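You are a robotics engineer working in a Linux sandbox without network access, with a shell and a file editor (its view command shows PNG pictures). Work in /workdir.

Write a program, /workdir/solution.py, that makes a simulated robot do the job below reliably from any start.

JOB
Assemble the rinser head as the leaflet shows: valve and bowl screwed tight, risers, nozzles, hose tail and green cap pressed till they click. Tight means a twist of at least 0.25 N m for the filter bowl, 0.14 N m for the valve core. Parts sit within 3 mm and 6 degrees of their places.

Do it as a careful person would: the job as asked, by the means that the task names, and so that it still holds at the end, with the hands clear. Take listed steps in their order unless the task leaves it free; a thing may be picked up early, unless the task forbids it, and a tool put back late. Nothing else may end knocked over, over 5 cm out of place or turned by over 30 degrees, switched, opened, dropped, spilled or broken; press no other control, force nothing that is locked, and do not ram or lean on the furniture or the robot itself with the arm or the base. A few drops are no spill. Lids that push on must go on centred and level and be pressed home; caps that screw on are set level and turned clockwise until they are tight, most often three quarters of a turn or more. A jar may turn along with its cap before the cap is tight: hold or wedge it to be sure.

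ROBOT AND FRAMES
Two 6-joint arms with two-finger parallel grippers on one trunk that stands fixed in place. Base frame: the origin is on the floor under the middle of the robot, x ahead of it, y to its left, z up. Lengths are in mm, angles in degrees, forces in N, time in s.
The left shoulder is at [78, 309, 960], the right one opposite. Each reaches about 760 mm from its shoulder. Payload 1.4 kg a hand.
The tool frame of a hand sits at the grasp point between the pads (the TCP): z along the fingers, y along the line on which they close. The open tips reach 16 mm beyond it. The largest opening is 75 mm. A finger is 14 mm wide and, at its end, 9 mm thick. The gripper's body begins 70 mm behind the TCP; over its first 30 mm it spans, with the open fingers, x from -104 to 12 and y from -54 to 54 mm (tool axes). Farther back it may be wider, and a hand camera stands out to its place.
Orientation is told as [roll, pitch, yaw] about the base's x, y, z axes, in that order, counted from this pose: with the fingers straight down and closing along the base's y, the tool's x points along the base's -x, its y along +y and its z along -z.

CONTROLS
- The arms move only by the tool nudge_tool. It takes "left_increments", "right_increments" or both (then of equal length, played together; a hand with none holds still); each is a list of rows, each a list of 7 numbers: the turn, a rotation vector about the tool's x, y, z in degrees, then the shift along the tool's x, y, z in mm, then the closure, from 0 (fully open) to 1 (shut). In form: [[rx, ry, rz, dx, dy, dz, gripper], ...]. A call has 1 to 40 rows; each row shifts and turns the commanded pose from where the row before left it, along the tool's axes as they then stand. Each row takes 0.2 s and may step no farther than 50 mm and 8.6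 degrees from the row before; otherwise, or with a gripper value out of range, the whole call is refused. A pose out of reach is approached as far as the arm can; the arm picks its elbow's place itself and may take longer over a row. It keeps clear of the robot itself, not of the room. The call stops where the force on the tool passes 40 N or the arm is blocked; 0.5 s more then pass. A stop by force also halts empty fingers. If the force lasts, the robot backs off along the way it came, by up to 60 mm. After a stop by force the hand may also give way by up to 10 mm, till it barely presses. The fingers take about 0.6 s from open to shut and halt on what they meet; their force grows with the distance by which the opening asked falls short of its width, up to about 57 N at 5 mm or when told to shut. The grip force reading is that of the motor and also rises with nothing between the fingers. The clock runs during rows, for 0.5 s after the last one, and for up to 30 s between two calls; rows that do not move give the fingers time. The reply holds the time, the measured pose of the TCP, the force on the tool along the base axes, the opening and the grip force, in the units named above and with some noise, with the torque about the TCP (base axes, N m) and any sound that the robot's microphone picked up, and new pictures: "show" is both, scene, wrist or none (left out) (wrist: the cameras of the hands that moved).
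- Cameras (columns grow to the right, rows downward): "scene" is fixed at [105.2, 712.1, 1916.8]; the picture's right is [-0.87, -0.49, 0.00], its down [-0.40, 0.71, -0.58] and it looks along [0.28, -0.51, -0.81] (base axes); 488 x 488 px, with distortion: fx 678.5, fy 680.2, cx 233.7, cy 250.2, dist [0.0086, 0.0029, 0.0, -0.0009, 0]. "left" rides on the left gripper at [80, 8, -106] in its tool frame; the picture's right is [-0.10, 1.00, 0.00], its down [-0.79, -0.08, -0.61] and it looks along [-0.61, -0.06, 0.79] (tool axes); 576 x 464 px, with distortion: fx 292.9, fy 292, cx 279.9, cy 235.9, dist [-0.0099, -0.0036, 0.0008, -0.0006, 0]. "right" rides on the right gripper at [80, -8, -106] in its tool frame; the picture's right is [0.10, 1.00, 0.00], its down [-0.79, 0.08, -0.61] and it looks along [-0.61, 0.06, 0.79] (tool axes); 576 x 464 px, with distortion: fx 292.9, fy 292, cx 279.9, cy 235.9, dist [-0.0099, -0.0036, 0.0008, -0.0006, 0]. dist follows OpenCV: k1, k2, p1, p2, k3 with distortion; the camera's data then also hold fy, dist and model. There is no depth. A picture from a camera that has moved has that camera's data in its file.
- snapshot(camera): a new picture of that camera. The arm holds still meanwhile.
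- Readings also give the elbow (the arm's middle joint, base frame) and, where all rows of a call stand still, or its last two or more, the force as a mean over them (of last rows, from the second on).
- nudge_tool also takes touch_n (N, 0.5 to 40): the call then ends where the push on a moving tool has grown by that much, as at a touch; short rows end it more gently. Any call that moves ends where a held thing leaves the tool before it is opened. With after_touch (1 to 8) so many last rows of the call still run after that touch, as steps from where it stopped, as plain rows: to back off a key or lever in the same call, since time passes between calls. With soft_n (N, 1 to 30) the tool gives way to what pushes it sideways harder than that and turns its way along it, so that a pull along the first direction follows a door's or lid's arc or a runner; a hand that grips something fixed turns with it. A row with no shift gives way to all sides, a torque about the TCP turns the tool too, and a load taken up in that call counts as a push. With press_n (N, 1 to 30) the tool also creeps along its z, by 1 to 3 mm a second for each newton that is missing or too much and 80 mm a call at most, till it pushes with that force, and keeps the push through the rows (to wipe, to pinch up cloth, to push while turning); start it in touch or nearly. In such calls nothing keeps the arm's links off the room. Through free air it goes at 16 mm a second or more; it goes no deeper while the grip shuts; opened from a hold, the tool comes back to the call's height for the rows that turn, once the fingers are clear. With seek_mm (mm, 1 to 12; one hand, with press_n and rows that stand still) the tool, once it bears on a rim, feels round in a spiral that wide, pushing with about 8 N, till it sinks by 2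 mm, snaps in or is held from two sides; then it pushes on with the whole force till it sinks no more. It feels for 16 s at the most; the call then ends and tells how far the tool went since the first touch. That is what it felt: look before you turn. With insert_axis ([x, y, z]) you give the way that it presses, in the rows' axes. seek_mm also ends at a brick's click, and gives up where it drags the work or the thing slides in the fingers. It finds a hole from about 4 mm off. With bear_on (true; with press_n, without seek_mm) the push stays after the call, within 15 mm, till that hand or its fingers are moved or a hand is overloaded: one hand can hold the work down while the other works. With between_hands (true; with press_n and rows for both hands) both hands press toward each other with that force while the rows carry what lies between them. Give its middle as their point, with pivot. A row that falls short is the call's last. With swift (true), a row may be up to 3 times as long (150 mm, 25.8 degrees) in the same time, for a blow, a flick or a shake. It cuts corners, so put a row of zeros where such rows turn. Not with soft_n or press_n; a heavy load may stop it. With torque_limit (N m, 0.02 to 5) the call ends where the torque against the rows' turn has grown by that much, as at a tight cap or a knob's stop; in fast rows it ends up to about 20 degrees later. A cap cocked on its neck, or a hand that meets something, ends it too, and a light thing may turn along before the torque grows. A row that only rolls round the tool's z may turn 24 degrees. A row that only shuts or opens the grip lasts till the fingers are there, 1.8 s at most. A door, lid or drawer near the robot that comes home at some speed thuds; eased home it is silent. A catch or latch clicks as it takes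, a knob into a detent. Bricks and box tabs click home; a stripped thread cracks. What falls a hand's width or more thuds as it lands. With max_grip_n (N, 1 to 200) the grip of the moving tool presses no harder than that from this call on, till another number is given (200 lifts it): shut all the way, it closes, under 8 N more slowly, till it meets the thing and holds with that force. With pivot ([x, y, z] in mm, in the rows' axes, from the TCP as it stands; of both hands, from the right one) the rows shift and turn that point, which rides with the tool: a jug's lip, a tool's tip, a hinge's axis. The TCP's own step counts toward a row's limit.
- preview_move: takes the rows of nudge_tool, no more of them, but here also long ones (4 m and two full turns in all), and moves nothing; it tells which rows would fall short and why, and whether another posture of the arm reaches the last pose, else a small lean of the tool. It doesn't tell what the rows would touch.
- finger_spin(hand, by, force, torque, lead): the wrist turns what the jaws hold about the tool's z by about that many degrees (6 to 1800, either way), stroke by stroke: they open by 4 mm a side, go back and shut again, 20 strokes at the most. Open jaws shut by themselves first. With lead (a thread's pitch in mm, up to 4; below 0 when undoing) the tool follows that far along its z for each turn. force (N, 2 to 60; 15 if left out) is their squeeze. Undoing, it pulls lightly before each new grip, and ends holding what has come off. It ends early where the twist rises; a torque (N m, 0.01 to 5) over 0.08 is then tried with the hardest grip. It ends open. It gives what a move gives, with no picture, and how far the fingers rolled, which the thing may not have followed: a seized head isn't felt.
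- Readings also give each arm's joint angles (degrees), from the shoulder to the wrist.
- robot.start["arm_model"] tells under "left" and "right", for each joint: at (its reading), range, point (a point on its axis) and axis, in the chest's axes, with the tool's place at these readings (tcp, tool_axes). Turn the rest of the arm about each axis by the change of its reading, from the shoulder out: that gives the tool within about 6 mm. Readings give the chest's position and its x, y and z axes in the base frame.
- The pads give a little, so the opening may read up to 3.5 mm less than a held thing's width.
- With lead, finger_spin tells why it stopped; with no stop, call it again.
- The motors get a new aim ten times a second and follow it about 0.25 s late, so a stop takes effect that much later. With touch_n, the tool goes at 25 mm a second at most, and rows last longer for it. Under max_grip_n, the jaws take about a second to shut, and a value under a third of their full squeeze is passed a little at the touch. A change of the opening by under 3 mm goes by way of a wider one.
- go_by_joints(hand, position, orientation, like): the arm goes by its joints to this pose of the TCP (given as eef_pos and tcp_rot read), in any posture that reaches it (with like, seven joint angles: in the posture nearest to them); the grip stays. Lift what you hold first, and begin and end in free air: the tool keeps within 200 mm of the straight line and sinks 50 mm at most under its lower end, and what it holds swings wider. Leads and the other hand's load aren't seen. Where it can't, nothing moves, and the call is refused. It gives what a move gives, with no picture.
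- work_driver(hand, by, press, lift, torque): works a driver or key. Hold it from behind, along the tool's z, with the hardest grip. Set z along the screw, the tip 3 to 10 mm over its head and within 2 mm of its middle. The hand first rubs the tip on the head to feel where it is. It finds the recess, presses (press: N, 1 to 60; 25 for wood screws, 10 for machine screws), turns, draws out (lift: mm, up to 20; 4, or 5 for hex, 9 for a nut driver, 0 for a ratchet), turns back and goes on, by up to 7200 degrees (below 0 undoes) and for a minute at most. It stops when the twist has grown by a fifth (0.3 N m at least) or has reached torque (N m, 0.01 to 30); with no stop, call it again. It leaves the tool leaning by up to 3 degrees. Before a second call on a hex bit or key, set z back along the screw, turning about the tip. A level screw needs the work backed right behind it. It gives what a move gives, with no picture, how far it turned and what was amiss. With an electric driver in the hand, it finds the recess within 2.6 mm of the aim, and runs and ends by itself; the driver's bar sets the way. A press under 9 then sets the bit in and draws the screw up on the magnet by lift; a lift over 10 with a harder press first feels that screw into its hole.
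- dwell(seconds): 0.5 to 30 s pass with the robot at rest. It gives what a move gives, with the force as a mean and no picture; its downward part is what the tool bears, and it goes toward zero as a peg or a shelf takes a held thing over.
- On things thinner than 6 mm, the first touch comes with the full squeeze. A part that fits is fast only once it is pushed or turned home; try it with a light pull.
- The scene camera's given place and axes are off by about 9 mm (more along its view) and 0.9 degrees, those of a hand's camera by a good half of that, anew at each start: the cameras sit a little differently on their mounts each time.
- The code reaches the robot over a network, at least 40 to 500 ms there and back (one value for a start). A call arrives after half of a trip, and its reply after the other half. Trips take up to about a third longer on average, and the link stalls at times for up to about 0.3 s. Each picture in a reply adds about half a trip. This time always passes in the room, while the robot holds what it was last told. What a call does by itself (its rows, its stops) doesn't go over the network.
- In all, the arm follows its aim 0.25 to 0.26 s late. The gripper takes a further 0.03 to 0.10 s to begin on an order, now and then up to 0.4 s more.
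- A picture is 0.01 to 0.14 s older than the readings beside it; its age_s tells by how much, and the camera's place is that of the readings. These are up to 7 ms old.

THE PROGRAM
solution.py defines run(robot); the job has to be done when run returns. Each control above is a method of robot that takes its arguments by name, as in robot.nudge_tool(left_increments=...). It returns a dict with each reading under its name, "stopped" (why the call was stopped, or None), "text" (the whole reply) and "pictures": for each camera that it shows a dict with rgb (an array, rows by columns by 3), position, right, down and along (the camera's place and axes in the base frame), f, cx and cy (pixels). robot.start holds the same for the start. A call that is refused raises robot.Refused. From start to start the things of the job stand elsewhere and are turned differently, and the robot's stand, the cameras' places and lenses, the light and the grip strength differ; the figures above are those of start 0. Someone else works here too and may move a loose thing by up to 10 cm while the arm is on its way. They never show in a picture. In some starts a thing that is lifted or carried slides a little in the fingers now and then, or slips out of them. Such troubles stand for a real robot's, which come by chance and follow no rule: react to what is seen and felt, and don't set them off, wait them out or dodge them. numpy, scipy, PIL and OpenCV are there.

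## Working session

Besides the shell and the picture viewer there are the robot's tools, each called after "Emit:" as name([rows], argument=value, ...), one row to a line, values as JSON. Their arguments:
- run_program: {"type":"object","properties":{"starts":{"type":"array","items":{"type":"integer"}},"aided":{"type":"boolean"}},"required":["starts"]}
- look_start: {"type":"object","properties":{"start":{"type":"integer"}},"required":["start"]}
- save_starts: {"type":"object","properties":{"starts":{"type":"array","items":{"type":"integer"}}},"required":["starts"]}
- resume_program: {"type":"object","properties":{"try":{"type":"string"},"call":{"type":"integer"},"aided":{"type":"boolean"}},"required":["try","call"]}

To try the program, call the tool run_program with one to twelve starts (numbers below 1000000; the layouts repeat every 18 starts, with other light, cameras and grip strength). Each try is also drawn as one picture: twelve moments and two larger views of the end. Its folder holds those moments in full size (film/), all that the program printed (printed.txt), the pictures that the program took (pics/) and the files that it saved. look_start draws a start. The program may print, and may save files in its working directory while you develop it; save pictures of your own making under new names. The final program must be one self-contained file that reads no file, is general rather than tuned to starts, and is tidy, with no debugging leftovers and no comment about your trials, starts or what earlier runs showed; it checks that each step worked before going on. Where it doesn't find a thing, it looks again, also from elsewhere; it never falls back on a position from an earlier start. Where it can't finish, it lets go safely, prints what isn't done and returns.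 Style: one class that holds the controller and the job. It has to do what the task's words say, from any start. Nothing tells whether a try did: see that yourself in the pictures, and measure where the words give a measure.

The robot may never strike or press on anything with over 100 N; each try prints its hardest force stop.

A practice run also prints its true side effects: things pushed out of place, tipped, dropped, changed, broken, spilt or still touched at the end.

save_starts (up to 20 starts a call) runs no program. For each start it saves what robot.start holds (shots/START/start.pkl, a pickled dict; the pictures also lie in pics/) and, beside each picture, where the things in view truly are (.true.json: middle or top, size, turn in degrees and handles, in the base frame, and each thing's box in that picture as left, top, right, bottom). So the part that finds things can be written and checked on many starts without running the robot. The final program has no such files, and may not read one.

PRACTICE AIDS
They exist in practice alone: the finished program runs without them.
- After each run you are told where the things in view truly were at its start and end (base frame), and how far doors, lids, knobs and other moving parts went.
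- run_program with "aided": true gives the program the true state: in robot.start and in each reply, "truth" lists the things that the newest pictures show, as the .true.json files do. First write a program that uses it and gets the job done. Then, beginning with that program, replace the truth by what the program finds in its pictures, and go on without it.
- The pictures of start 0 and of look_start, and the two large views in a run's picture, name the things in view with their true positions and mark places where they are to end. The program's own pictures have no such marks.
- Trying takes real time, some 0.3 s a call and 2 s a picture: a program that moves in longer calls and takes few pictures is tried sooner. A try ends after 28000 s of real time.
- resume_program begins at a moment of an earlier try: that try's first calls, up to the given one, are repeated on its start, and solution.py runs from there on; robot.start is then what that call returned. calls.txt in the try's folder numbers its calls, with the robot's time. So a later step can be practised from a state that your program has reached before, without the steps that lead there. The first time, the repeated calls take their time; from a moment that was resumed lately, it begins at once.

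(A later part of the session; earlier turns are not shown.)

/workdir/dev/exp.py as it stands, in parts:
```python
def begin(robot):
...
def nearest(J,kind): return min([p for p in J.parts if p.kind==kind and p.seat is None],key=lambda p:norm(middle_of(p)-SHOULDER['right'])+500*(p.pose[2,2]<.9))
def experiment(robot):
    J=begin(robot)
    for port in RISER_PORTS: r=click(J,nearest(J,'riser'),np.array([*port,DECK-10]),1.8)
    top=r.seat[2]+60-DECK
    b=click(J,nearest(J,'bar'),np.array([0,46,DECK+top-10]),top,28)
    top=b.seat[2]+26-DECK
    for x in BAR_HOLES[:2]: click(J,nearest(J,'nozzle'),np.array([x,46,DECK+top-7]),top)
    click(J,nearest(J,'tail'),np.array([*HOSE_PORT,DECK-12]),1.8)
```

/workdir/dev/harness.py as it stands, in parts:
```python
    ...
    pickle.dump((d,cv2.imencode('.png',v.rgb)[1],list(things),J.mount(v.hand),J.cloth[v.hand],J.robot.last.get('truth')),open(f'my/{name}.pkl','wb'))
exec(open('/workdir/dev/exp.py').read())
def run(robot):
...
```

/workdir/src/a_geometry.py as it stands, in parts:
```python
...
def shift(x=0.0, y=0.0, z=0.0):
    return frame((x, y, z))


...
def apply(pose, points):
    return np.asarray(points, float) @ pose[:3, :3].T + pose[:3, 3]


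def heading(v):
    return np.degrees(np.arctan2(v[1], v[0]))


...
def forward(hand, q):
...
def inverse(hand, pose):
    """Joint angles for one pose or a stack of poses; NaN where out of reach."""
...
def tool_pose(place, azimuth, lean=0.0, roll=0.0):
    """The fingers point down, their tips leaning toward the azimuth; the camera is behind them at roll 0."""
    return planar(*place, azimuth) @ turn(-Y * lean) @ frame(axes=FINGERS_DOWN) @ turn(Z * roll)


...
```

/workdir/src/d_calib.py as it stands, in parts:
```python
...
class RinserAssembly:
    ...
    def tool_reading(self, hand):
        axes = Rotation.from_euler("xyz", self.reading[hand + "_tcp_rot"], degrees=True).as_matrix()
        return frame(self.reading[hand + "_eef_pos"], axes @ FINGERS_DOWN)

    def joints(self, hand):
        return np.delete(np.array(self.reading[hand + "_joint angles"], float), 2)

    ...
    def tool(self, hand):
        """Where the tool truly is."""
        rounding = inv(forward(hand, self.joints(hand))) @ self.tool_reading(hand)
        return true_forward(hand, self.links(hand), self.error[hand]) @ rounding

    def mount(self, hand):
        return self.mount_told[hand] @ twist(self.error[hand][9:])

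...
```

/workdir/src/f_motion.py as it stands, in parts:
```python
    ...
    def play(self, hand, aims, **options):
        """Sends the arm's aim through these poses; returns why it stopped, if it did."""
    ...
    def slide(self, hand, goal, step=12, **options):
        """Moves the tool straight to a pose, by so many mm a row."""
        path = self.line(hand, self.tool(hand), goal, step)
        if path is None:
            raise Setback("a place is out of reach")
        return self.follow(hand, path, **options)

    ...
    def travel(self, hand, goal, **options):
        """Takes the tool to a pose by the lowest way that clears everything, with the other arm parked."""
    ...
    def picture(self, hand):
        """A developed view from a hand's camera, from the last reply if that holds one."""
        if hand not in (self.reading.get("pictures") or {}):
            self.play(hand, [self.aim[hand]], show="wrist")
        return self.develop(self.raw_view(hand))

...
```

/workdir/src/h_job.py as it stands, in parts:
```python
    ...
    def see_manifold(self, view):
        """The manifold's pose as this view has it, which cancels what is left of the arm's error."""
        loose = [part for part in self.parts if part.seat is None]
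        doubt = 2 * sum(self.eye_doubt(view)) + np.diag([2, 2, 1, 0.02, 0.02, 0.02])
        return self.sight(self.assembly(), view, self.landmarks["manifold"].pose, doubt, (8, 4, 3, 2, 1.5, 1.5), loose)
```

Emit:
run_program(starts=[0,4], aided=true)

```text
start 0: the program ran to its end; ended at 340 s after 132 calls; force stops 0; side effects: none; picture: runs/009_start0/film.png
truly, at the start (base frame, mm): rinser manifold middle [489.0, -247.0, 760.0], turned 141.0 degrees; bowl seal middle [490.0, 140.0, 759.0], turned -90.0 degrees; filter cartridge middle [517.0, 373.0, 770.0], turned 96.0 degrees; spray bar middle [560.0, 182.0, 762.0], turned -90.0 degrees; filter bowl middle [645.0, -52.0, 772.0], turned 45.0 degrees; hose tail middle [454.0, 352.0, 763.0], turned 88.0 degrees; valve core middle [564.0, 11.0, 769.0], turned 35.0 degrees; valve cap middle [648.0, 102.0, 750.0], turned 176.0 degrees; riser pipe middle [566.0, 58.0, 779.0], turned -80.0 degrees; riser pipe middle [442.0, -35.0, 770.0], turned -158.0 degrees; spray nozzle middle [441.0, 73.0, 762.0], turned -9.0 degrees; spray nozzle middle [613.0, 185.0, 753.0], turned -125.0 degrees; spray nozzle middle [473.0, -81.0, 753.0], turned -157.0 degrees; spray nozzle middle [380.0, -82.0, 753.0], turned -130.0 degrees; rinser parts board middle [490.0, 140.0, 753.0], turned -90.0 degrees
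truly, at the end (base frame, mm): rinser manifold middle [489.0, -247.0, 760.0], turned 141.0 degrees; bowl seal middle [490.0, 140.0, 759.0], turned -90.0 degrees; spray bar middle [461.0, -284.0, 813.0], turned -39.0 degrees; filter bowl middle [645.0, -52.0, 772.0], turned 45.0 degrees; hose tail middle [578.0, -250.0, 774.0], turned 155.0 degrees; valve core middle [564.0, 11.0, 769.0], turned 35.0 degrees; valve cap middle [648.0, 102.0, 750.0], turned 176.0 degrees; riser pipe middle [414.0, -246.0, 782.0], turned -110.0 degrees; riser pipe middle [507.0, -321.0, 782.0], turned 159.0 degrees; spray nozzle middle [441.0, 73.0, 762.0], turned -9.0 degrees; spray nozzle middle [613.0, 185.0, 753.0], turned -125.0 degrees; spray nozzle middle [480.0, -300.0, 831.0], turned 143.0 degrees; spray nozzle middle [519.0, -331.0, 832.0], turned 159.0 degrees; large printing plate middle [856.0, -475.0, 740.0], turned -90.0 degrees; plate cleaner bottle middle [970.0, -200.0, 858.0], turned -75.0 degrees; rinser parts board middle [490.0, 140.0, 753.0], turned -90.0 degrees

start 4: the program ran to its end; ended at 432 s after 144 calls; force stops 0; side effects: none; picture: runs/009_start4/film.png
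truly, at the start (base frame, mm): rinser manifold middle [496.0, -275.0, 760.0], turned -92.0 degrees; bowl seal middle [490.0, 90.0, 759.0], turned -90.0 degrees; filter cartridge middle [469.0, -84.0, 770.0], turned -96.0 degrees; spray bar middle [560.0, 132.0, 762.0], turned -90.0 degrees; filter bowl middle [579.0, -20.0, 781.0], turned -145.0 degrees; hose tail middle [380.0, -210.0, 763.0], turned 102.0 degrees; valve core middle [609.0, -178.0, 760.0], turned 126.0 degrees; valve cap middle [507.0, -25.0, 759.0], turned 172.0 degrees; riser pipe middle [372.0, -41.0, 770.0], turned 176.0 degrees; riser pipe middle [471.0, 301.0, 770.0], turned 100.0 degrees; spray nozzle middle [522.0, 221.0, 762.0], turned 124.0 degrees; spray nozzle middle [605.0, 81.0, 753.0], turned 69.0 degrees; spray nozzle middle [444.0, -10.0, 762.0], turned -29.0 degrees; spray nozzle middle [473.0, 265.0, 753.0], turned -172.0 degrees; rinser parts board middle [490.0, 90.0, 753.0], turned -90.0 degrees
truly, at the end (base frame, mm): rinser manifold middle [497.0, -275.0, 760.0], turned -92.0 degrees; bowl seal middle [490.0, 90.0, 759.0], turned -90.0 degrees; filter cartridge middle [469.0, -84.0, 770.0], turned -96.0 degrees; spray bar middle [542.0, -276.0, 814.0], turned 88.0 degrees; filter bowl middle [579.0, -20.0, 781.0], turned -145.0 degrees; hose tail middle [465.0, -184.0, 776.0], turned 163.0 degrees; valve core middle [638.0, -228.0, 753.0], turned 126.0 degrees; valve cap middle [507.0, -25.0, 759.0], turned 172.0 degrees; riser pipe middle [545.0, -217.0, 783.0], turned 131.0 degrees; spray nozzle middle [522.0, 221.0, 762.0], turned 124.0 degrees; spray nozzle middle [512.0, -278.0, 773.0], turned 106.0 degrees; spray nozzle middle [549.0, -202.0, 836.0], turned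 -123.0 degrees; spray nozzle middle [473.0, 265.0, 753.0], turned -172.0 degrees; rinser parts board middle [490.0, 90.0, 753.0], turned -90.0 degrees; leaflet middle [784.0, 94.0, 873.0], turned -94.0 degrees
```

```bash
cd /workdir; cat > dev/lg.sh <<'E'
#!/bin/bash
# compact view of a run's log
sed -E "s/'insert_axis': \[[^]]*\]//; s/ p=\[[^]]*\]//; s/ T=\[[^]]*\]//; s/(stopped in row [0-9]+ \([a-z]+ hand\): the force on the tool changed).*/TOUCH/; s/ M \(.*//; s/'show': 'wrist'//" /workdir/runs/$1/log.txt | grep -v "slide<approach\|travel<" | cut -c1-${2:-330}
E
chmod +x dev/lg.sh; dev/lg.sh 009_start0 420 | head -120
```

```text
[18] 57.4 begin<experiment r1  F=[-0.9, -0.8, -0.7] g=74.8/0.1 
CHECKPOINT survey call 18
MOVE riser right final True lean 0.0 0.0 to [ 506.06 -320.74  754.6 ] grasp [ 0.  0. 49.]
  look [-0.44  3.1   0.23] score 1.42
  ## look riser mine [441.6 -31.9 770.2] tilt 0.0 true [442.0, -35.0, 770.0] 0 yaw -158.0 foot on deck [ 169.9 -135.2  -24.6]
  miss [ 0.37 -1.01  0.68]
[22] 67.2 set_gap<pick r2  F=[0.4, -0.1, 1.5] g=14.8/57.1 
[23] 68.8 slide<pick r5 {} F=[-1.6, -1.2, -1.5] g=14.8/57.0 
  in hand [ 0.53 -0.12 -0.32 -0.14 -1.57 -0.  ] q 0.94 37
  ## lifted riser mine [443.5 -30.5 818.4] tilt 2.2 true [445.0, -33.0, 818.0] 1 yaw -159.0 foot on deck [ 168.9 -138.6   23.4]
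  in hand [ 0.16 -0.07 -0.25 -0.06  0.01 -0.  ] q 0.92 manifold [-1.08 -0.14 -1.21  0.31  0.14 -0.08] q 0.79 412
  ## hover riser mine [ 505.  -323.5  818.3] tilt 0.6 true [505.0, -323.0, 819.0] 2 yaw 161.0 foot on deck [-60.3  49.   24.4]
  foot [-59.7  44.6   4.1] want [-60.  46.]
[28] 81.3 click<experiment r5 {'press_n': 20, 'seek_mm': 4, , } F=[-1.0, 0.5, -1.0] g=14.7/56.3 stopped in row 5 (right hand): it sank and bears again, or is held from two sides; the commanded pose is now the measured one the right tool went since the first touch: [-0.8, -0.2, -0.8] heard: snap stopped in row 5 (right hand): it sank and bears again, or is held from two sides; the commanded pose is now the measured on
  foot [-58.7  45.7 -13. ]
  ## sought riser mine [ 505.4 -319.9  780.7] tilt 1.4 true [507.0, -321.0, 782.0] 0 yaw 160.0 foot on deck [-60.6  46.2 -12.6]
[29] 84.0 click<experiment r10 {'press_n': 30, , } F=[-0.2, -0.4, 20.4] g=14.7/56.6 
  foot [-60.5  44.4 -17.8]
  ## pressed riser mine [ 505.4 -319.9  780.7] tilt 1.4 true [507.0, -321.0, 782.0] 0 yaw 160.0 foot on deck [-60.6  46.2 -12.6]
[30] 86.6 click<experiment r10 {'press_n': 1, } F=[-0.3, 0.0, 5.5] g=14.7/57.2 
  foot [-59.7  44.9 -14. ]
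[31] 87.7 set_gap<release r2  F=[0.9, 0.3, 0.7] g=29.5/0.0 
[32] 89.5 slide<release r6 {} F=[0.3, -0.3, -0.5] g=29.5/0.2 
  ## released riser mine [ 506.6 -319.9  779.7] tilt 1.6 true [507.0, -321.0, 782.0] 0 yaw 160.0 foot on deck [-60.6  46.2 -12.6]
[33] 90.5 click<experiment r1  F=[-0.9, 0.3, -2.2] g=29.5/0.0 
CHECKPOINT riser call 33
MOVE riser right final True lean 38.0 38.0 to [ 412.39 -245.73  754.6 ] grasp [-1.83  0.   48.38]
  look [-0.89  3.91  0.07] score 1.77
  ## look riser mine [565.1  61.9 779.1] tilt 0.0 true [566.0, 58.0, 779.0] 0 yaw -80.0 foot on deck [ 132.1 -285.5  -15.6]
  miss [-0.36  1.38  0.79]
[37] 100.2 set_gap<pick r2  F=[-1.3, -0.7, 2.2] g=14.7/57.4 
[38] 101.7 slide<pick r5 {} F=[1.0, 0.0, -0.6] g=14.7/57.2 
  in hand [-0.75  0.19 -1.26 -0.12  0.81  0.06] q 0.88 43
  ## lifted riser mine [567.1  63.5 829.2] tilt 0.2 true [568.0, 60.0, 827.0] 0 yaw -79.0 foot on deck [ 131.8 -288.3   32.4]
  in hand [ 0.02 -0.02  0.04  0.03 -0.58 -0.02] q 0.90 manifold [ 0.57  1.99  0.97  0.15 -0.19 -0.41] q 0.77 586
  ## hover riser mine [ 413.6 -245.7  824.7] tilt 1.0 true [414.0, -245.0, 823.0] 1 yaw -109.0 foot on deck [59.5 45.6 28.4]
  foot [59.8 45.4  5. ] want [60. 46.]
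[43] 113.0 click<experiment r5 {'press_n': 20, 'seek_mm': 4, , } F=[-2.4, -0.6, 1.6] g=14.7/57.4 stopped in row 5 (right hand): it sank and bears again, or is held from two sides; the commanded pose is now the measured one the right tool went since the first touch: [0.1, 0.5, -0.7] heard: snap stopped in row 5 (right hand): it sank and bears again, or is held from two sides; the commanded pose is now the measured one
  foot [ 60.3  43.  -13.7]
  ## sought riser mine [ 412.8 -243.7  782.2] tilt 0.8 true [414.0, -245.0, 782.0] 0 yaw -109.0 foot on deck [ 59.5  45.6 -12.6]
[44] 115.6 click<experiment r10 {'press_n': 30, , } F=[-16.9, -3.0, 32.5] g=14.7/57.0 
  foot [ 60.3  42.8 -16.9]
  ## pressed riser mine [ 412.8 -243.7  782.2] tilt 0.8 true [413.0, -245.0, 782.0] 0 yaw -109.0 foot on deck [ 60.3  46.3 -12.6]
[45] 118.2 click<experiment r10 {'press_n': 1, } F=[-5.2, -1.3, 5.9] g=14.7/56.8 
  foot [ 60.2  42.9 -14.2]
[46] 119.4 set_gap<release r2  F=[-1.2, -0.3, 0.9] g=29.5/0.1 
[47] 121.2 slide<release r6 {} F=[-0.2, -0.3, -0.7] g=29.5/0.2 
  ## released riser mine [ 412.8 -243.7  781.6] tilt 0.6 true [413.0, -245.0, 782.0] 0 yaw -109.0 foot on deck [ 60.3  46.3 -12.6]
[48] 122.2 click<experiment r1  F=[-0.1, -0.1, -0.6] g=29.5/0.0 
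CHECKPOINT riser call 48
MOVE bar left final False lean 0.0 0.0 to [406.   36.  765.6] grasp [ 0.  0. 23.]
  look [ 0.83 -1.22 -2.08] score 1.87
  ## look bar mine [560.8 180.8 759.9] tilt 0.0 true [560.0, 182.0, 762.0] 0 yaw -90.0 foot on deck [ 214.8 -378.1  -15.6]
  miss [ 2.19 -1.39  0.46]
[53] 134.8 set_gap<pick l2  F=[1.3, -0.6, 2.1] g=25.6/56.6 
[54] 136.4 slide<pick l5 {} F=[-0.2, 0.1, -1.1] g=25.6/57.5 
  in hand [-0.51 -0.07 -0.54 -0.1  -0.46 -0.12] q 0.68 53
  ## lifted bar mine [554.5 181.4 798.9] tilt 1.7 true [555.0, 182.0, 800.0] 1 yaw -90.0 foot on deck [ 218.7 -374.9   22.4]
[57] 148.1 slide<put l5 {'touch_n': 4} F=[-0.2, 0.4, -0.5] g=25.6/57.5 TOUCH
  put dz 3.7664819127714964
[58] 149.2 set_gap<release l2  F=[0.4, -0.5, 0.8] g=39.7/0.1 
[59] 151.0 slide<release l6 {} F=[0.3, -0.6, -0.5] g=39.7/0.2 
  ## released bar mine [403.   36.3 778.9] tilt 0.6 true [405.0, 37.0, 779.0] 0 yaw 90.0 foot on deck [ 244.  -167.8    1.4]
MOVE bar right final True lean 1.0 0.0 to [ 459.23 -283.23  802.  ] grasp [ 0.  0. 23.]
  look [-0.14  2.95  2.39] score 1.71
  ## look bar mine [402.8  39.3 781.3] tilt 0.6 true [405.0, 37.0, 779.0] 0 yaw 90.0 foot on deck [ 244.  -167.8    1.4]
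  miss [-1.25  0.3  -5.04]
[64] 164.8 set_gap<pick r2  F=[0.7, 1.0, 2.2] g=25.2/56.7 
[65] 166.3 slide<pick r5 {} F=[-0.1, -1.1, -2.2] g=25.2/57.0 
  in hand [-1.34  0.06  0.48  0.02 -1.33 -0.05] q 0.69 55
  ## lifted bar mine [400.2  35.9 813.5] tilt 1.7 true [402.0, 33.0, 811.0] 2 yaw 90.0 foot on deck [ 243.8 -162.8   33.4]
  in hand [-0.06 -0.09  0.13 -0.01 -0.15  0.13] q 0.69 manifold [-2.51  1.9  -0.72  0.26  0.16 -0.26] q 0.77 335
  ## hover bar mine [ 461.3 -289.1  852.7] tilt 0.8 true [462.0, -287.0, 853.0] 1 yaw -39.0 foot on deck [-4.2 48.1 75.4]
  foot [-0.8 46.9 50.5] want [ 0. 46.]
[70] 190.6 click<experiment r5 {'press_n': 28, 'seek_mm': 4, , } F=[0.2, 0.5, -0.4] g=25.2/57.0 stopped in row 5 (right hand): it sank and bears again, or is held from two sides; the commanded pose is now the measured one the right tool went since the first touch: [-0.4, 3.5, -12.0] heard: pop, pop stopped in row 5 (right hand): it sank and bears again, or is held from two sides; the commanded pose is now the measure
  foot [ 3.2 43.5 34.4]
  ## sought bar mine [ 458.8 -281.8  811.4] tilt 0.4 true [460.0, -283.0, 813.0] 0 yaw -39.0 foot on deck [-0.1 46.2 35.4]
[71] 193.2 click<experiment r10 {'press_n': 30, , } F=[-0.7, -1.5, 22.7] g=25.2/57.0  heard: snap, snap
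  foot [ 1.8 41.9 29.9]
  ## pressed bar mine [ 458.8 -281.8  811.4] tilt 0.4 true [461.0, -283.0, 813.0] 0 yaw -39.0 foot on deck [-0.9 45.6 35.4]
[72] 195.8 click<experiment r10 {'press_n': 1, } F=[-1.9, 0.6, 3.6] g=25.2/57.2 
  foot [ 2.3 42.4 33.7]
[73] 197.0 set_gap<release r2  F=[-1.2, -0.5, 1.0] g=40.4/0.0 
[74] 198.8 slide<release r6 {} F=[-1.4, -0.2, -1.2] g=40.4/0.0 
  ## released bar mine [ 460.2 -281.6  810.8] tilt 0.8 true [460.0, -283.0, 813.0] 0 yaw -39.0 foot on deck [-0.1 46.2 35.4]
[75] 199.7 click<experiment r1  F=[-1.0, 0.7, -0.4] g=40.4/0.1 
CHECKPOINT bar call 75
MOVE nozzle right final True lean 0.0 0.0 to [ 517.77 -330.12  819.  ] grasp [ 0.  0. 24.]
  look [-0.38  2.54  0.71] score 1.63
  ## look nozzle mine [379.6 -79.5 753.2] tilt 0.0 true [380.0, -82.0, 753.0] 0 yaw -130.0 foot on deck [188.5 -59.6 -24.1]
  miss [-0.15  1.01  0.49]
[79] 207.6 set_gap<pick r2  F=[-1.0, -0.2, 1.5] g=16.3/57.0 
[80] 209.2 slide<pick r5 {} F=[1.2, 0.0, -0.2] g=16.3/56.9 
  in hand [ 0.04 -0.04  1.25  0.03 -0.09  0.  ] q 0.68 22
  ## lifted nozzle mine [379.3 -78.3 795.9] tilt 0.5 true [380.0, -81.0, 796.0] 1 yaw -129.0 foot on deck [189.2 -60.4  18.9]
  in hand [-0.27  0.06  0.46  0.02 -0.11 -0.  ] q 0.72 manifold [-3.97  2.21 -1.89  0.52  0.02 -0.45] q 0.80 236
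  ## hover nozzle mine [ 519.4 -336.2  866. ] tilt 0.5 true [517.0, -331.0, 869.0] 1 yaw 160.0 foot on deck [-74.6  47.7  91.9]
  foot [-72.7  47.7  60.7] want [-75.  46.]
[85] 223.9 click<experiment r5 {'press_n': 20, 'seek_mm': 4, , } F=[0.7, -0.5, 0.2] g=16.3/57.8 stopped in row 5 (right hand): it sank and bears again, or is held from two sides; the commanded pose is now the measured one the right tool went since the first touch: [4.8, -1.0, -7.0] heard: pop stopped in row 5 (right hand): it sank and bears again, or is held from two sides; the commanded pose is now the measured one
  foot [-78.2  43.2  52.4]
  ## sought nozzle mine [ 523.2 -333.9  828.1] tilt 1.3 true [522.0, -333.0, 831.0] 2 yaw 161.0 foot on deck [-79.8  46.1  53.9]
[86] 226.5 click<experiment r10 {'press_n': 30, , } F=[0.5, -1.1, 21.0] g=16.3/57.2  heard: snap
  foot [-76.4  42.1  48.1]
  ## pressed nozzle mine [ 523.2 -333.9  828.1] tilt 1.3 true [520.0, -332.0, 831.0] 3 yaw 161.0 foot on deck [-77.6  46.5  53.9]
[87] 229.1 click<experiment r10 {'press_n': 1, } F=[-5.3, 0.9, 6.0] g=16.3/56.6 
  foot [-75.4  42.7  50.6]
[88] 230.3 set_gap<release r2  F=[-3.6, 0.0, 5.5] g=32.5/0.2 
[89] 232.0 slide<release r6 {} F=[-2.9, 0.7, -0.4] g=32.2/0.1 
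  ## released nozzle mine [ 521.2 -331.9  826.2] tilt 2.1 true [519.0, -330.0, 832.0] 4 yaw 161.0 foot on deck [-75.5  45.6  54.9]
[90] 233.0 click<experiment r1  F=[-3.2, -0.3, -0.6] g=32.2/0.2 
CHECKPOINT nozzle call 90
MOVE nozzle right final True lean 0.0 0.0 to [ 478.74 -298.86  819.  ] grasp [ 0.  0. 24.]
  look [0.31 2.32 0.19] score 1.66
  ## look nozzle mine [473.3 -78.7 752.7] tilt 0.0 true [473.0, -81.0, 753.0] 0 yaw -157.0 foot on deck [ 116.9 -118.9  -24.1]
  miss [-0.63  0.33 -1.24]
[94] 240.9 set_gap<pick r2  F=[0.6, 1.1, 0.6] g=16.4/57.1 
[95] 242.5 slide<pick r5 {} F=[-0.2, -0.8, -1.1] g=16.4/57.0 
  in hand [-0.69 -0.05  1.18  0.01 -0.31 -0.  ] q 0.68 27
  ## lifted nozzle mine [474.6 -79.5 797.7] tilt 0.4 true [474.0, -82.0, 798.0] 0 yaw -157.0 foot on deck [ 115.5 -118.8   20.9]
  in hand [-0.3   0.13  0.42 -0.11 -0.22 -0.  ] q 0.62 manifold [-3.57  2.19 -0.71  0.48  0.18 -0.14] q 0.76 443
```

View /workdir/runs/009_start0/film.png

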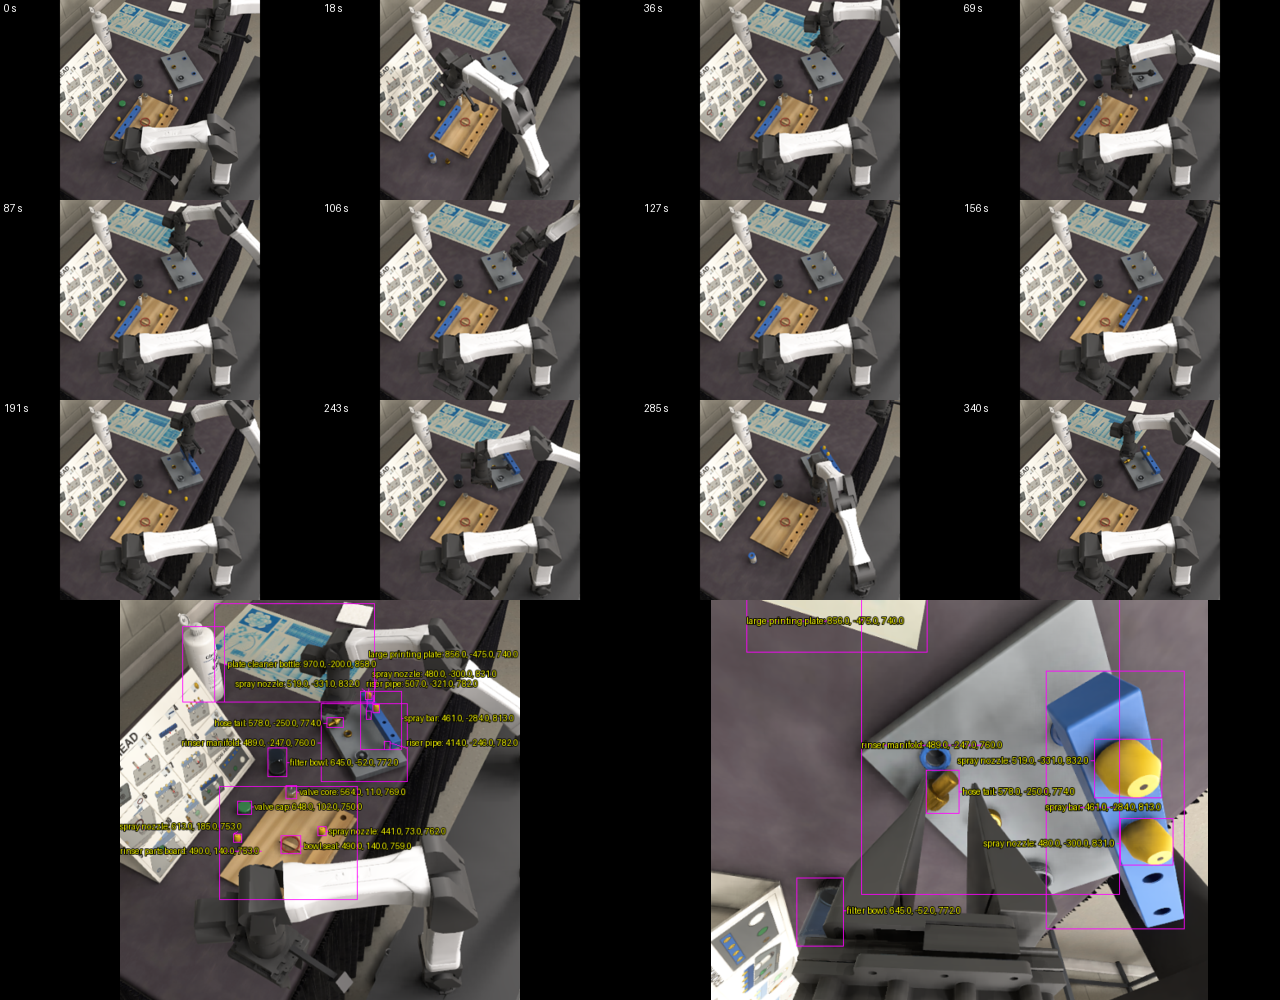

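```bash
cd /workdir; sed -i 's/s\/(stopped in row \[0-9\]+ \\(\[a-z\]+ hand\\): the force on the tool changed).\*\/TOUCH\//&; s\/ stopped in row [0-9]+ \\([a-z]+ hand\\)\/ STOP\/g; s\/(STOP.*) STOP.*\/\\1\/; s\/; the commanded pose is now the measured one\/\/; s\/it sank and bears again, or is held from two sides\/SANK\//' dev/lg.sh; dev/lg.sh 009_start0 300 | tail -n +121 | grep -v "set_gap\|slide<\|miss"; echo ======; dev/lg.sh 009_start4 300 | grep -v "set_gap\|slide<release\|slide<pick\|  miss\|## look\|## lifted\|CHECK\| r1 "
```

```text
  ## hover nozzle mine [ 481.4 -298.1  864.8] tilt 0.8 true [480.0, -294.0, 866.0] 1 yaw 143.0 foot on deck [-22.6  42.2  88.9]
  foot [-26.2  46.2  65.6] want [-25.  46.]
[100] 253.2 click<experiment r5 {'press_n': 20, 'seek_mm': 4, , } F=[-1.1, 0.9, -1.4] g=16.4/56.9 STOP: SANK the right tool went since the first touch: [-0.2, -0.1, -8.5] heard: snap, snap
  foot [-24.2  44.6  51.2]
  ## sought nozzle mine [ 480.5 -300.5  828.1] tilt 0.3 true [480.0, -300.0, 831.0] 0 yaw 143.0 foot on deck [-26.4  46.9  53.9]
[101] 255.8 click<experiment r10 {'press_n': 30, , } F=[0.7, -2.1, 22.1] g=16.4/57.2 
  foot [-24.9  43.6  47.1]
  ## pressed nozzle mine [ 480.5 -300.5  828.1] tilt 0.3 true [479.0, -300.0, 831.0] 1 yaw 143.0 foot on deck [-25.6  47.5  53.9]
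[102] 258.4 click<experiment r10 {'press_n': 1, } F=[-2.9, -0.1, 4.9] g=16.4/56.5 
  foot [-24.3  44.2  49.9]
  ## released nozzle mine [ 480.7 -300.3  826.7] tilt 0.9 true [480.0, -300.0, 831.0] 0 yaw 143.0 foot on deck [-26.4  46.9  53.9]
[105] 262.4 click<experiment r1  F=[-0.4, 0.2, -1.1] g=32.2/0.0 
CHECKPOINT nozzle call 105
MOVE tail left final False lean 8.0 8.0 to [406. -60. 740.] grasp [-0.39  0.   21.97]
  look [-1.67  0.16  0.71] score 1.43
  ## look tail mine [452.3 352.2 763.7] tilt 0.0 true [454.0, 352.0, 763.0] 0 yaw 88.0 foot on deck [ 404.2 -443.5  -24.6]
  in hand [ 0.48 -0.1   0.22  0.08  0.67  0.01] q 0.56 48
  ## lifted tail mine [457.7 352.8 807.7] tilt 0.4 true [459.0, 353.0, 808.0] 1 yaw 88.0 foot on deck [ 400.9 -447.4   20.4]
  put dz 0.7852974943772324
  ## released tail mine [406.7 -53.  763.1] tilt 0.7 true [409.0, -51.0, 763.0] 0 yaw 20.0 foot on deck [ 185.5 -102.   -24.6]
MOVE tail right final True lean 1.0 0.0 to [ 580.11 -276.27  752.6 ] grasp [ 0.  0. 38.]
  look [1.55 4.72 0.47] score 1.30
  ## look tail mine [408.2 -48.2 763.5] tilt 0.7 true [409.0, -51.0, 763.0] 0 yaw 20.0 foot on deck [ 185.5 -102.   -24.6]
  in hand [-0.11 -0.1  -0.04 -0.58  0.17  0.  ] q 0.64 56
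  ## lifted tail mine [407.9 -49.3 805.5] tilt 1.4 true [409.0, -52.0, 804.0] 1 yaw 19.0 foot on deck [ 184.9 -101.2   16.4]
  in hand [-0.18  0.04  0.05 -0.15  0.46  0.  ] q 0.56 manifold [-2.65  1.43 -0.14 -0.33  0.4  -0.28] q 0.55 617
  ## hover tail mine [ 582.3 -285.3  817.1] tilt 0.4 true [583.0, -283.0, 818.0] 1 yaw 90.0 foot on deck [-95.7 -31.2  30.4]
  foot [-88.6 -32.9   6.9] want [-90. -35.]
[127] 330.6 click<experiment r5 {'press_n': 20, 'seek_mm': 4, , } F=[-4.4, 0.3, 7.7] g=18.3/56.9  the right tool went since the first touch: [0.1, -0.3, 0.0]
  foot [-92.8 -34.5  -2.4]
  ## sought tail mine [ 581.9 -281.2  785.9] tilt 2.8 true [583.0, -282.0, 790.0] 2 yaw 89.0 foot on deck [-95.1 -32.    2.4]
[128] 333.2 click<experiment r10 {'press_n': 30, , } F=[-5.3, 2.0, 23.0] g=18.3/57.0 
  foot [-96. -35.  -7.]
  ## pressed tail mine [ 581.9 -281.2  785.9] tilt 2.8 true [584.0, -282.0, 790.0] 2 yaw 90.0 foot on deck [-95.9 -32.6   2.4]
[129] 335.8 click<experiment r10 {'press_n': 1, } F=[-3.9, -0.4, 5.4] g=18.3/56.8 
  foot [-95.8 -34.1  -2.7]
  ## released tail mine [ 583.6 -283.1  785.6] tilt 3.6 true [578.0, -250.0, 774.0] 90 yaw 155.0 foot on deck [-71.1 -53.7 -13.6]
[132] 339.7 click<experiment r1  F=[-0.9, 0.5, -0.9] g=25.2/0.0 
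CHECKPOINT tail call 132
cpu 30 rss 305
======
MOVE riser right final True lean 8.0 8.0 to [ 543.47 -215.54  754.6 ] grasp [-0.39  0.   48.97]
  look [-2.84  1.83  0.6 ] score 1.77
  in hand [-0.77  0.09 -1.66 -0.28  1.    0.04] q 0.80 41
  in hand [ 0.06 -0.04  0.41  0.14 -0.31 -0.02] q 0.84 manifold [-0.94 -0.2  -1.19 -0.25 -0.17 -0.05] q 0.77 246
  ## hover riser mine [ 544.  -215.7  819.5] tilt 0.5 true [545.0, -218.0, 819.0] 1 yaw 126.0 foot on deck [-58.7  47.   24.4]
  foot [-60.4  45.7   4.1] want [-60.  46.]
[28] 90.9 click<experiment r5 {'press_n': 20, 'seek_mm': 4, , } F=[0.3, 0.2, -1.0] g=14.8/55.0 STOP: SANK the right tool went since the first touch: [0.5, -0.5, -0.8] heard: snap
  foot [-59.8  44.7 -10.8]
  ## sought riser mine [ 542.7 -214.8  782.2] tilt 1.1 true [545.0, -216.0, 782.0] 0 yaw 126.0 foot on deck [-60.7  46.9 -12.6]
[29] 93.8 click<experiment r10 {'press_n': 30, , } F=[-0.8, -0.8, 18.0] g=14.8/54.9 
  foot [-60.3  45.5 -13.7]
  ## pressed riser mine [ 542.7 -214.8  782.2] tilt 1.1 true [545.0, -216.0, 782.0] 0 yaw 126.0 foot on deck [-60.7  46.9 -12.6]
[30] 96.8 click<experiment r10 {'press_n': 1, } F=[-2.9, -0.5, 5.1] g=14.8/55.8 
  foot [-60.2  45.4 -11.4]
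  ## released riser mine [ 543.2 -214.5  781.6] tilt 0.7 true [545.0, -216.0, 782.0] 0 yaw 126.0 foot on deck [-60.7  46.9 -12.6]
MOVE riser left final False lean 0.0 0.0 to [366. -36. 740.] grasp [ 0.  0. 49.]
  look [-1.67  0.66 -0.87] score 1.85
  in hand [ 0.07  0.1  -0.12  0.14 -0.86 -0.  ] q 0.94 35
[42] 126.4 slide<put l6 {'touch_n': 4} F=[-0.1, -0.7, 0.2] g=14.7/54.9 TOUCH
  put dz 5.335259079721823
  ## released riser mine [364.1 -34.9 770. ] tilt 0.1 true [366.0, -33.0, 770.0] 0 yaw 52.0 foot on deck [-237.3 -138.4  -24.6]
MOVE riser right final True lean 0.0 0.0 to [ 539.48 -335.47  754.6 ] grasp [ 0.  0. 49.]
  look [-0.67  3.13 -0.14] score 1.76
  in hand [-0.38  0.04 -1.07  0.07  0.8  -0.  ] q 0.75 35
  in hand [-0.32 -0.13 -0.81  0.04  0.68  0.01] q 0.56 manifold [ 1.52  0.73 -1.61  0.19 -0.15 -0.21] q 0.74 286
  ## hover riser mine [ 539.7 -344.9  829.9] tilt 0.5 true [540.0, -344.0, 829.0] 1 yaw -58.0 foot on deck [67.4 46.4 34.4]
  foot [58.8 43.6 -1.8] want [60. 46.]
[55] 163.3 click<experiment r5 {'press_n': 20, 'seek_mm': 4, , } F=[0.2, 0.4, -0.5] g=14.4/55.4 STOP: SANK the right tool went since the first touch: [0.2, -0.7, -0.8] heard: snap
  foot [ 57.5  44.3 -10.4]
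  ## sought riser mine [ 538.6 -335.   782.9] tilt 1.0 true [540.0, -336.0, 782.0] 0 yaw -57.0 foot on deck [ 59.4  46.1 -12.6]
[56] 166.3 click<experiment r10 {'press_n': 30, , } F=[-1.2, -1.2, 19.9] g=14.4/55.2 
  foot [ 57.6  45.1 -14. ]
  ## pressed riser mine [ 538.6 -335.   782.9] tilt 1.0 true [540.0, -336.0, 782.0] 0 yaw -57.0 foot on deck [ 59.4  46.1 -12.6]
[57] 169.3 click<experiment r10 {'press_n': 1, } F=[-0.4, -0.1, 6.0] g=14.4/55.3 
  foot [ 57.7  45.  -11.4]
  ## released riser mine [ 539.  -335.4  781.9] tilt 1.1 true [540.0, -336.0, 782.0] 0 yaw -58.0 foot on deck [ 59.4  46.1 -12.6]
MOVE bar left final False lean 10.0 10.0 to [406.   60.  765.6] grasp [ 1.39  0.   22.88]
  look [ 0.68  0.19 -2.75] score 1.77
  in hand [ 1.05  0.01 -0.76 -0.16 -1.64 -0.19] q 0.78 61
[69] 203.3 slide<put l9 {'touch_n': 4} F=[-0.8, 0.0, 0.3] g=25.6/55.1 TOUCH
  put dz 2.839953928595378
  ## released bar mine [406.9  58.1 779.2] tilt 0.4 true [409.0, 61.0, 779.0] 0 yaw 90.0 foot on deck [-332.8  -98.7    1.4]
MOVE bar right final True lean 10.0 10.0 to [ 541.47 -275.51  802.  ] grasp [-1.39  0.   22.88]
  look [0.45 2.73 1.84] score 1.79
  in hand [-2.61  0.15  2.57  0.45 -1.09 -0.2 ] q 0.77 72
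  in hand [-0.05 -0.01  0.1   0.05 -0.05  0.01] q 0.77 manifold [ 1.69  0.89 -0.6   0.46  0.05 -0.07] q 0.68 315
  ## hover bar mine [ 542.3 -281.1  850.3] tilt 0.2 true [543.0, -281.0, 852.0] 1 yaw 88.0 foot on deck [ 4.4 47.2 74.4]
  foot [-0.7 41.5 46.3] want [ 0. 46.]
[82] 249.1 click<experiment r5 {'press_n': 28, 'seek_mm': 4, , } F=[-0.4, -0.6, 1.3] g=25.2/54.8 STOP: SANK the right tool went since the first touch: [-5.5, 2.2, -1.7] heard: pop
  foot [-2.9 39.2 44.9]
  ## sought bar mine [ 533.1 -274.3  822.1] tilt 8.3 true [535.0, -276.0, 824.0] 8 yaw 89.0 foot on deck [-0.3 38.  46.4]
[83] 252.1 click<experiment r10 {'press_n': 30, , } F=[-4.8, -0.1, 19.7] g=25.2/54.4 
  foot [-2.8 44.7 37.4]
  ## pressed bar mine [ 533.1 -274.3  822.1] tilt 8.3 true [540.0, -277.0, 820.0] 10 yaw 89.0 foot on deck [ 0.5 43.  42.4]
[84] 255.1 click<experiment r10 {'press_n': 1, } F=[-3.0, -1.1, 3.5] g=25.2/55.0 
  foot [-2.8 44.4 39.8]
  ## released bar mine [ 538.1 -274.7  816.9] tilt 10.1 true [542.0, -276.0, 814.0] 1 yaw 88.0 foot on deck [-0.6 45.  36.4]
MOVE nozzle right final True lean 0.0 0.0 to [ 543.97 -200.55  820.  ] grasp [ 0.  0. 24.]
  look [-2.71  2.15 -0.07] score 1.52
  in hand [-0.75  0.21  0.65  0.13  0.74 -0.04] q 0.63 26
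  in hand [-0.36  0.02  0.43  0.17 -0.15 -0.  ] q 0.67 manifold [ 1.82  0.43 -1.1   0.36 -0.35 -0.29] q 0.65 483
  ## hover nozzle mine [ 550.  -205.7  866.5] tilt 0.4 true [550.0, -204.0, 869.0] 0 yaw -118.0 foot on deck [-72.8  50.5  91.9]
  foot [-73.9  45.1  64.1] want [-75.  46.]
[97] 299.8 click<experiment r5 {'press_n': 20, 'seek_mm': 4, , } F=[1.0, 1.3, 11.4] g=16.5/54.7  the right tool went since the first touch: [3.2, 3.4, -2.9] heard: pop
  foot [-77.9  49.8  52.3]
  ## sought nozzle mine [ 547.6 -200.2  828.1] tilt 4.5 true [548.0, -197.0, 833.0] 5 yaw -118.0 foot on deck [-79.7  48.2  55.9]
[98] 302.7 click<experiment r10 {'press_n': 30, , } F=[-4.1, -0.1, 21.4] g=16.5/54.4 
  foot [-84.8  50.2  47.7]
  ## pressed nozzle mine [ 547.6 -200.2  828.1] tilt 4.5 true [549.0, -191.0, 831.0] 6 yaw -118.0 foot on deck [-85.8  49.   53.9]
[99] 305.7 click<experiment r10 {'press_n': 1, } F=[-4.3, 0.1, 8.4] g=16.5/55.1 
  foot [-81.7  51.7  52. ]
  ## released nozzle mine [ 549.5 -196.6  827.8] tilt 5.5 true [539.0, -201.0, 838.0] 11 yaw -119.0 foot on deck [-75.4  39.4  60.9]
MOVE nozzle left final False lean 30.0 30.0 to [414.   -4.  765.6] grasp [-5.5   0.   22.53]
  look [-1.81 -0.13  0.23] score 1.39
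  in hand [-0.33 -0.29  1.12  0.31 -0.91 -0.1 ] q 0.51 28
[111] 333.7 slide<put l5 {'touch_n': 4} F=[0.6, -0.2, 0.7] g=15.8/55.2 TOUCH
  put dz 1.7894349329890247
  ## released nozzle mine [411.8  -3.2 778.1] tilt 0.4 true [413.0, 0.0, 779.0] 0 yaw 29.0 foot on deck [-271.9  -93.5    1.9]
MOVE nozzle right final True lean 0.0 0.0 to [ 542.3  -250.52  820.  ] grasp [ 0.  0. 24.]
  look [-0.36  4.62  0.7 ] score 1.45
  in hand [-0.55  0.05  1.14  0.1  -0.85 -0.  ] q 0.66 26
  in hand [-0.19  0.14  0.36  0.12  0.13 -0.02] q 0.62 manifold [ 0.45  1.5   0.63  0.1  -0.47  0.09] q 0.42 522
  ## hover nozzle mine [ 547.1 -255.2  866.9] tilt 0.2 true [547.0, -253.0, 869.0] 1 yaw -110.0 foot on deck [-23.7  49.2  91.9]
  foot [-24.6  45.7  65.3] want [-25.  46.]
[124] 385.4 click<experiment r5 {'press_n': 20, 'seek_mm': 4, , } F=[-0.2, -0.7, 9.7] g=16.5/55.4  the right tool went since the first touch: [15.5, -1.5, -7.1]
  foot [-29.2  65.6  53.4]
  ## sought nozzle mine [ 561.2 -247.2  830.8] tilt 9.8 true [566.0, -249.0, 836.0] 11 yaw -110.0 foot on deck [-28.4  68.1  58.9]
[125] 388.4 click<experiment r10 {'press_n': 30, , } F=[-2.8, -3.3, 25.0] g=16.5/55.1 
  foot [-29.8  68.8  49.3]
  ## pressed nozzle mine [ 561.2 -247.2  830.8] tilt 9.8 true [569.0, -249.0, 836.0] 14 yaw -110.0 foot on deck [-28.5  71.   58.9]
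[126] 391.3 click<experiment r10 {'press_n': 1, } F=[-1.7, -1.5, 8.9] g=16.5/54.4 
  foot [-29.9  66.2  53.5]
  ## released nozzle mine [ 562.  -246.4  830.9] tilt 9.3 true [550.0, -201.0, 836.0] 37 yaw -123.0 foot on deck [-75.8  50.4  58.9]
MOVE tail right final True lean 0.0 0.0 to [ 463.51 -182.86  752.6 ] grasp [ 0.  0. 38.]
  look [-1.58  0.82  0.18] score 1.23
  in hand [ 0.41  0.06 -0.1  -0.64 -0.09 -0.01] q 0.47 54
  in hand [ 0.08 -0.02 -0.29 -0.13  0.29  0.  ] q 0.48 manifold [ 0.35 -0.55  0.01 -0.08  0.06 -0.23] q 0.57 416
  ## hover tail mine [ 463.5 -183.4  810.5] tilt 1.3 true [465.0, -184.0, 810.0] 1 yaw 163.0 foot on deck [-89.8 -35.2  22.4]
  foot [-90.9 -33.9   7.9] want [-90. -35.]
[139] 421.7 click<experiment r5 {'press_n': 20, 'seek_mm': 4, , } F=[0.0, 0.8, -0.4] g=17.5/54.8 STOP: SANK the right tool went since the first touch: [-0.2, 0.0, -0.8] heard: snap
  foot [-90.  -34.9 -12. ]
  ## sought tail mine [ 463.4 -183.   775.7] tilt 0.2 true [465.0, -184.0, 776.0] 0 yaw 163.0 foot on deck [-89.8 -35.2 -11.6]
[140] 424.7 click<experiment r10 {'press_n': 30, , } F=[-4.9, 0.0, 21.7] g=17.5/55.0 
  foot [-89.5 -34.5 -15.4]
  ## pressed tail mine [ 463.4 -183.   775.7] tilt 0.2 true [465.0, -184.0, 776.0] 0 yaw 163.0 foot on deck [-89.8 -35.2 -11.6]
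[141] 427.6 click<experiment r10 {'press_n': 1, } F=[-0.8, 0.6, 5.0] g=17.5/55.2 
  foot [-89.6 -34.3 -12.9]
  ## released tail mine [ 463.9 -183.3  774.8] tilt 0.8 true [465.0, -184.0, 776.0] 0 yaw 163.0 foot on deck [-89.8 -35.2 -11.6]
cpu 34 rss 297
```

```bash
cd /workdir; cp dev/exp.py dev/exp1.py; python - <<'E'
s=open('dev/exp.py').read()
s=s[:s.index('def experiment')]+'''def experiment(robot):
    J=begin(robot); h='right'; robot.verbose=0; M=J.landmarks['manifold'].pose; D=[]; rng=np.random.default_rng(2)
    def rec(tag,pic=False):
        r=J.reading; seen=None
        if pic:
            v=J.picture(h); f=J.see_manifold(v); seen=M@inv(f.pose)@v.eye@inv(J.mount(h))
        D.append(dict(tag=tag,t=r['time_s'],aim=inverse(h,J.aim[h]),q=J.joints(h),pose=J.tool_reading(h),tool=J.tool(h),F=r[h+'_ft_force'],T=r[h+'_wrist_torque'],seen=seen,err=J.error[h]))
    for k,(off,lean,daz) in enumerate((((-40,0,0),0,0),((70,40,0),35,20))):
        p=M[:3,3]+off+Z*105; g=tool_pose(p,heading(p-SHOULDER[h])+daz,lean); J.travel(h,g); q0=inverse(h,J.aim[h]); rec(f'start{k}')
        ramp=np.r_[np.arange(0,1.01,.1),np.arange(.9,-1.01,-.1),np.arange(-.9,.51,.1)]
        for n,a in enumerate(ramp):
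            pic=k==0 and n%2==0
            J.play(h,[forward(h,q0+a*np.array([1.2,1.8,1.6,1.3,1.3,1.3]))],**({'show':'wrist'} if pic else {})); rec(f'ramp{k}',pic)
        for n in range(3): J.reading=robot.dwell(seconds=2); rec(f'dwell{k}')
        for n in range(12):
            q=q0+rng.uniform(-1,1,6)*[1,1,1,1,1,1]
            amps=[[1.8,1.5,1.3,1.15,1,.85,.7,.5],[2,1.6,1.2,.8],[2.5,2.2,1.9,1.6,1.3,1,.7,.4]][n%3]
            J.play(h,[forward(h,q+(-1)**i*a*JOINT_LAG) for i,a in enumerate(amps) for _ in range(2 if n%3<2 else 1)]+[forward(h,q)]); rec(f'dither{k}_{n%3}')
        for n in range(24):
            q=q0+rng.uniform(-1,1,6)*[2,2.5,2.5,2,2,2]; a=inverse(h,J.aim[h]); m=[1,4][n%2]
            J.play(h,[forward(h,a+(q-a)*(i+1)/m) for i in range(m)]); rec(f'jump{k}_{m}')
    J.gap[h]=0
    for k,(lean,daz) in enumerate(((0,0),(35,0),(20,70))):
        p=apply(M,[0,8,DECK+17]); g=tool_pose(p,heading(p-SHOULDER[h])+daz,lean); J.travel(h,shift(z=40)@g); J.slide(h,shift(z=3)@g); a=J.aim[h]
        for d in [*range(0,37,4),*range(32,-9,-4)]:
            if J.play(h,[shift(z=-d)@a]*2): break
            rec(f'press{k}')
        J.slide(h,shift(z=40)@g)
    pickle.dump(D,open('D.pkl','wb'))
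'''
open('dev/exp.py','w').write(s)
E
```

```text
(no output)
```

Emit:
run_program(starts=[0,4], aided=true)

```text
start 0: the program ran to its end; ended at 362 s after 262 calls; force stops 0; side effects: none; picture: runs/010_start0/film.png
truly, at the start (base frame, mm): rinser manifold middle [489.0, -247.0, 760.0], turned 141.0 degrees; bowl seal middle [490.0, 140.0, 759.0], turned -90.0 degrees; filter cartridge middle [517.0, 373.0, 770.0], turned 96.0 degrees; spray bar middle [560.0, 182.0, 762.0], turned -90.0 degrees; filter bowl middle [645.0, -52.0, 772.0], turned 45.0 degrees; hose tail middle [454.0, 352.0, 763.0], turned 88.0 degrees; valve core middle [564.0, 11.0, 769.0], turned 35.0 degrees; valve cap middle [648.0, 102.0, 750.0], turned 176.0 degrees; riser pipe middle [566.0, 58.0, 779.0], turned -80.0 degrees; riser pipe middle [442.0, -35.0, 770.0], turned -158.0 degrees; spray nozzle middle [441.0, 73.0, 762.0], turned -9.0 degrees; spray nozzle middle [613.0, 185.0, 753.0], turned -125.0 degrees; spray nozzle middle [473.0, -81.0, 753.0], turned -157.0 degrees; spray nozzle middle [380.0, -82.0, 753.0], turned -130.0 degrees; rinser parts board middle [490.0, 140.0, 753.0], turned -90.0 degrees
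truly, at the end (base frame, mm): rinser manifold middle [489.0, -247.0, 760.0], turned 141.0 degrees; bowl seal middle [490.0, 140.0, 759.0], turned -90.0 degrees; filter cartridge middle [517.0, 373.0, 770.0], turned 96.0 degrees; spray bar middle [560.0, 182.0, 762.0], turned -90.0 degrees; filter bowl middle [645.0, -52.0, 772.0], turned 45.0 degrees; hose tail middle [454.0, 352.0, 763.0], turned 88.0 degrees; valve core middle [564.0, 11.0, 769.0], turned 35.0 degrees; valve cap middle [648.0, 102.0, 750.0], turned 176.0 degrees; riser pipe middle [566.0, 58.0, 779.0], turned -80.0 degrees; riser pipe middle [442.0, -35.0, 770.0], turned -158.0 degrees; spray nozzle middle [441.0, 73.0, 762.0], turned -9.0 degrees; spray nozzle middle [613.0, 185.0, 753.0], turned -125.0 degrees; spray nozzle middle [473.0, -81.0, 753.0], turned -157.0 degrees; spray nozzle middle [380.0, -82.0, 753.0], turned -130.0 degrees; rinser parts board middle [490.0, 140.0, 753.0], turned -90.0 degrees; large printing plate middle [856.0, -475.0, 740.0], turned -90.0 degrees

start 4: the program ran to its end; ended at 431 s after 262 calls; force stops 0; side effects: none; picture: runs/010_start4/film.png
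truly, at the start (base frame, mm): rinser manifold middle [496.0, -275.0, 760.0], turned -92.0 degrees; bowl seal middle [490.0, 90.0, 759.0], turned -90.0 degrees; filter cartridge middle [469.0, -84.0, 770.0], turned -96.0 degrees; spray bar middle [560.0, 132.0, 762.0], turned -90.0 degrees; filter bowl middle [579.0, -20.0, 781.0], turned -145.0 degrees; hose tail middle [380.0, -210.0, 763.0], turned 102.0 degrees; valve core middle [609.0, -178.0, 760.0], turned 126.0 degrees; valve cap middle [507.0, -25.0, 759.0], turned 172.0 degrees; riser pipe middle [372.0, -41.0, 770.0], turned 176.0 degrees; riser pipe middle [471.0, 301.0, 770.0], turned 100.0 degrees; spray nozzle middle [522.0, 221.0, 762.0], turned 124.0 degrees; spray nozzle middle [605.0, 81.0, 753.0], turned 69.0 degrees; spray nozzle middle [444.0, -10.0, 762.0], turned -29.0 degrees; spray nozzle middle [473.0, 265.0, 753.0], turned -172.0 degrees; rinser parts board middle [490.0, 90.0, 753.0], turned -90.0 degrees
truly, at the end (base frame, mm): rinser manifold middle [497.0, -275.0, 760.0], turned -92.0 degrees; bowl seal middle [490.0, 90.0, 759.0], turned -90.0 degrees; filter cartridge middle [469.0, -84.0, 770.0], turned -96.0 degrees; spray bar middle [560.0, 132.0, 762.0], turned -90.0 degrees; filter bowl middle [579.0, -20.0, 781.0], turned -145.0 degrees; hose tail middle [380.0, -210.0, 763.0], turned 102.0 degrees; valve core middle [609.0, -178.0, 760.0], turned 126.0 degrees; valve cap middle [507.0, -25.0, 759.0], turned 172.0 degrees; riser pipe middle [372.0, -41.0, 770.0], turned 176.0 degrees; riser pipe middle [471.0, 301.0, 770.0], turned 100.0 degrees; spray nozzle middle [522.0, 221.0, 762.0], turned 124.0 degrees; spray nozzle middle [605.0, 81.0, 753.0], turned 69.0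 degrees; spray nozzle middle [444.0, -10.0, 762.0], turned -29.0 degrees; spray nozzle middle [473.0, 265.0, 753.0], turned -172.0 degrees; rinser parts board middle [490.0, 90.0, 753.0], turned -90.0 degrees; large printing plate middle [856.0, -525.0, 740.0], turned -90.0 degrees
```

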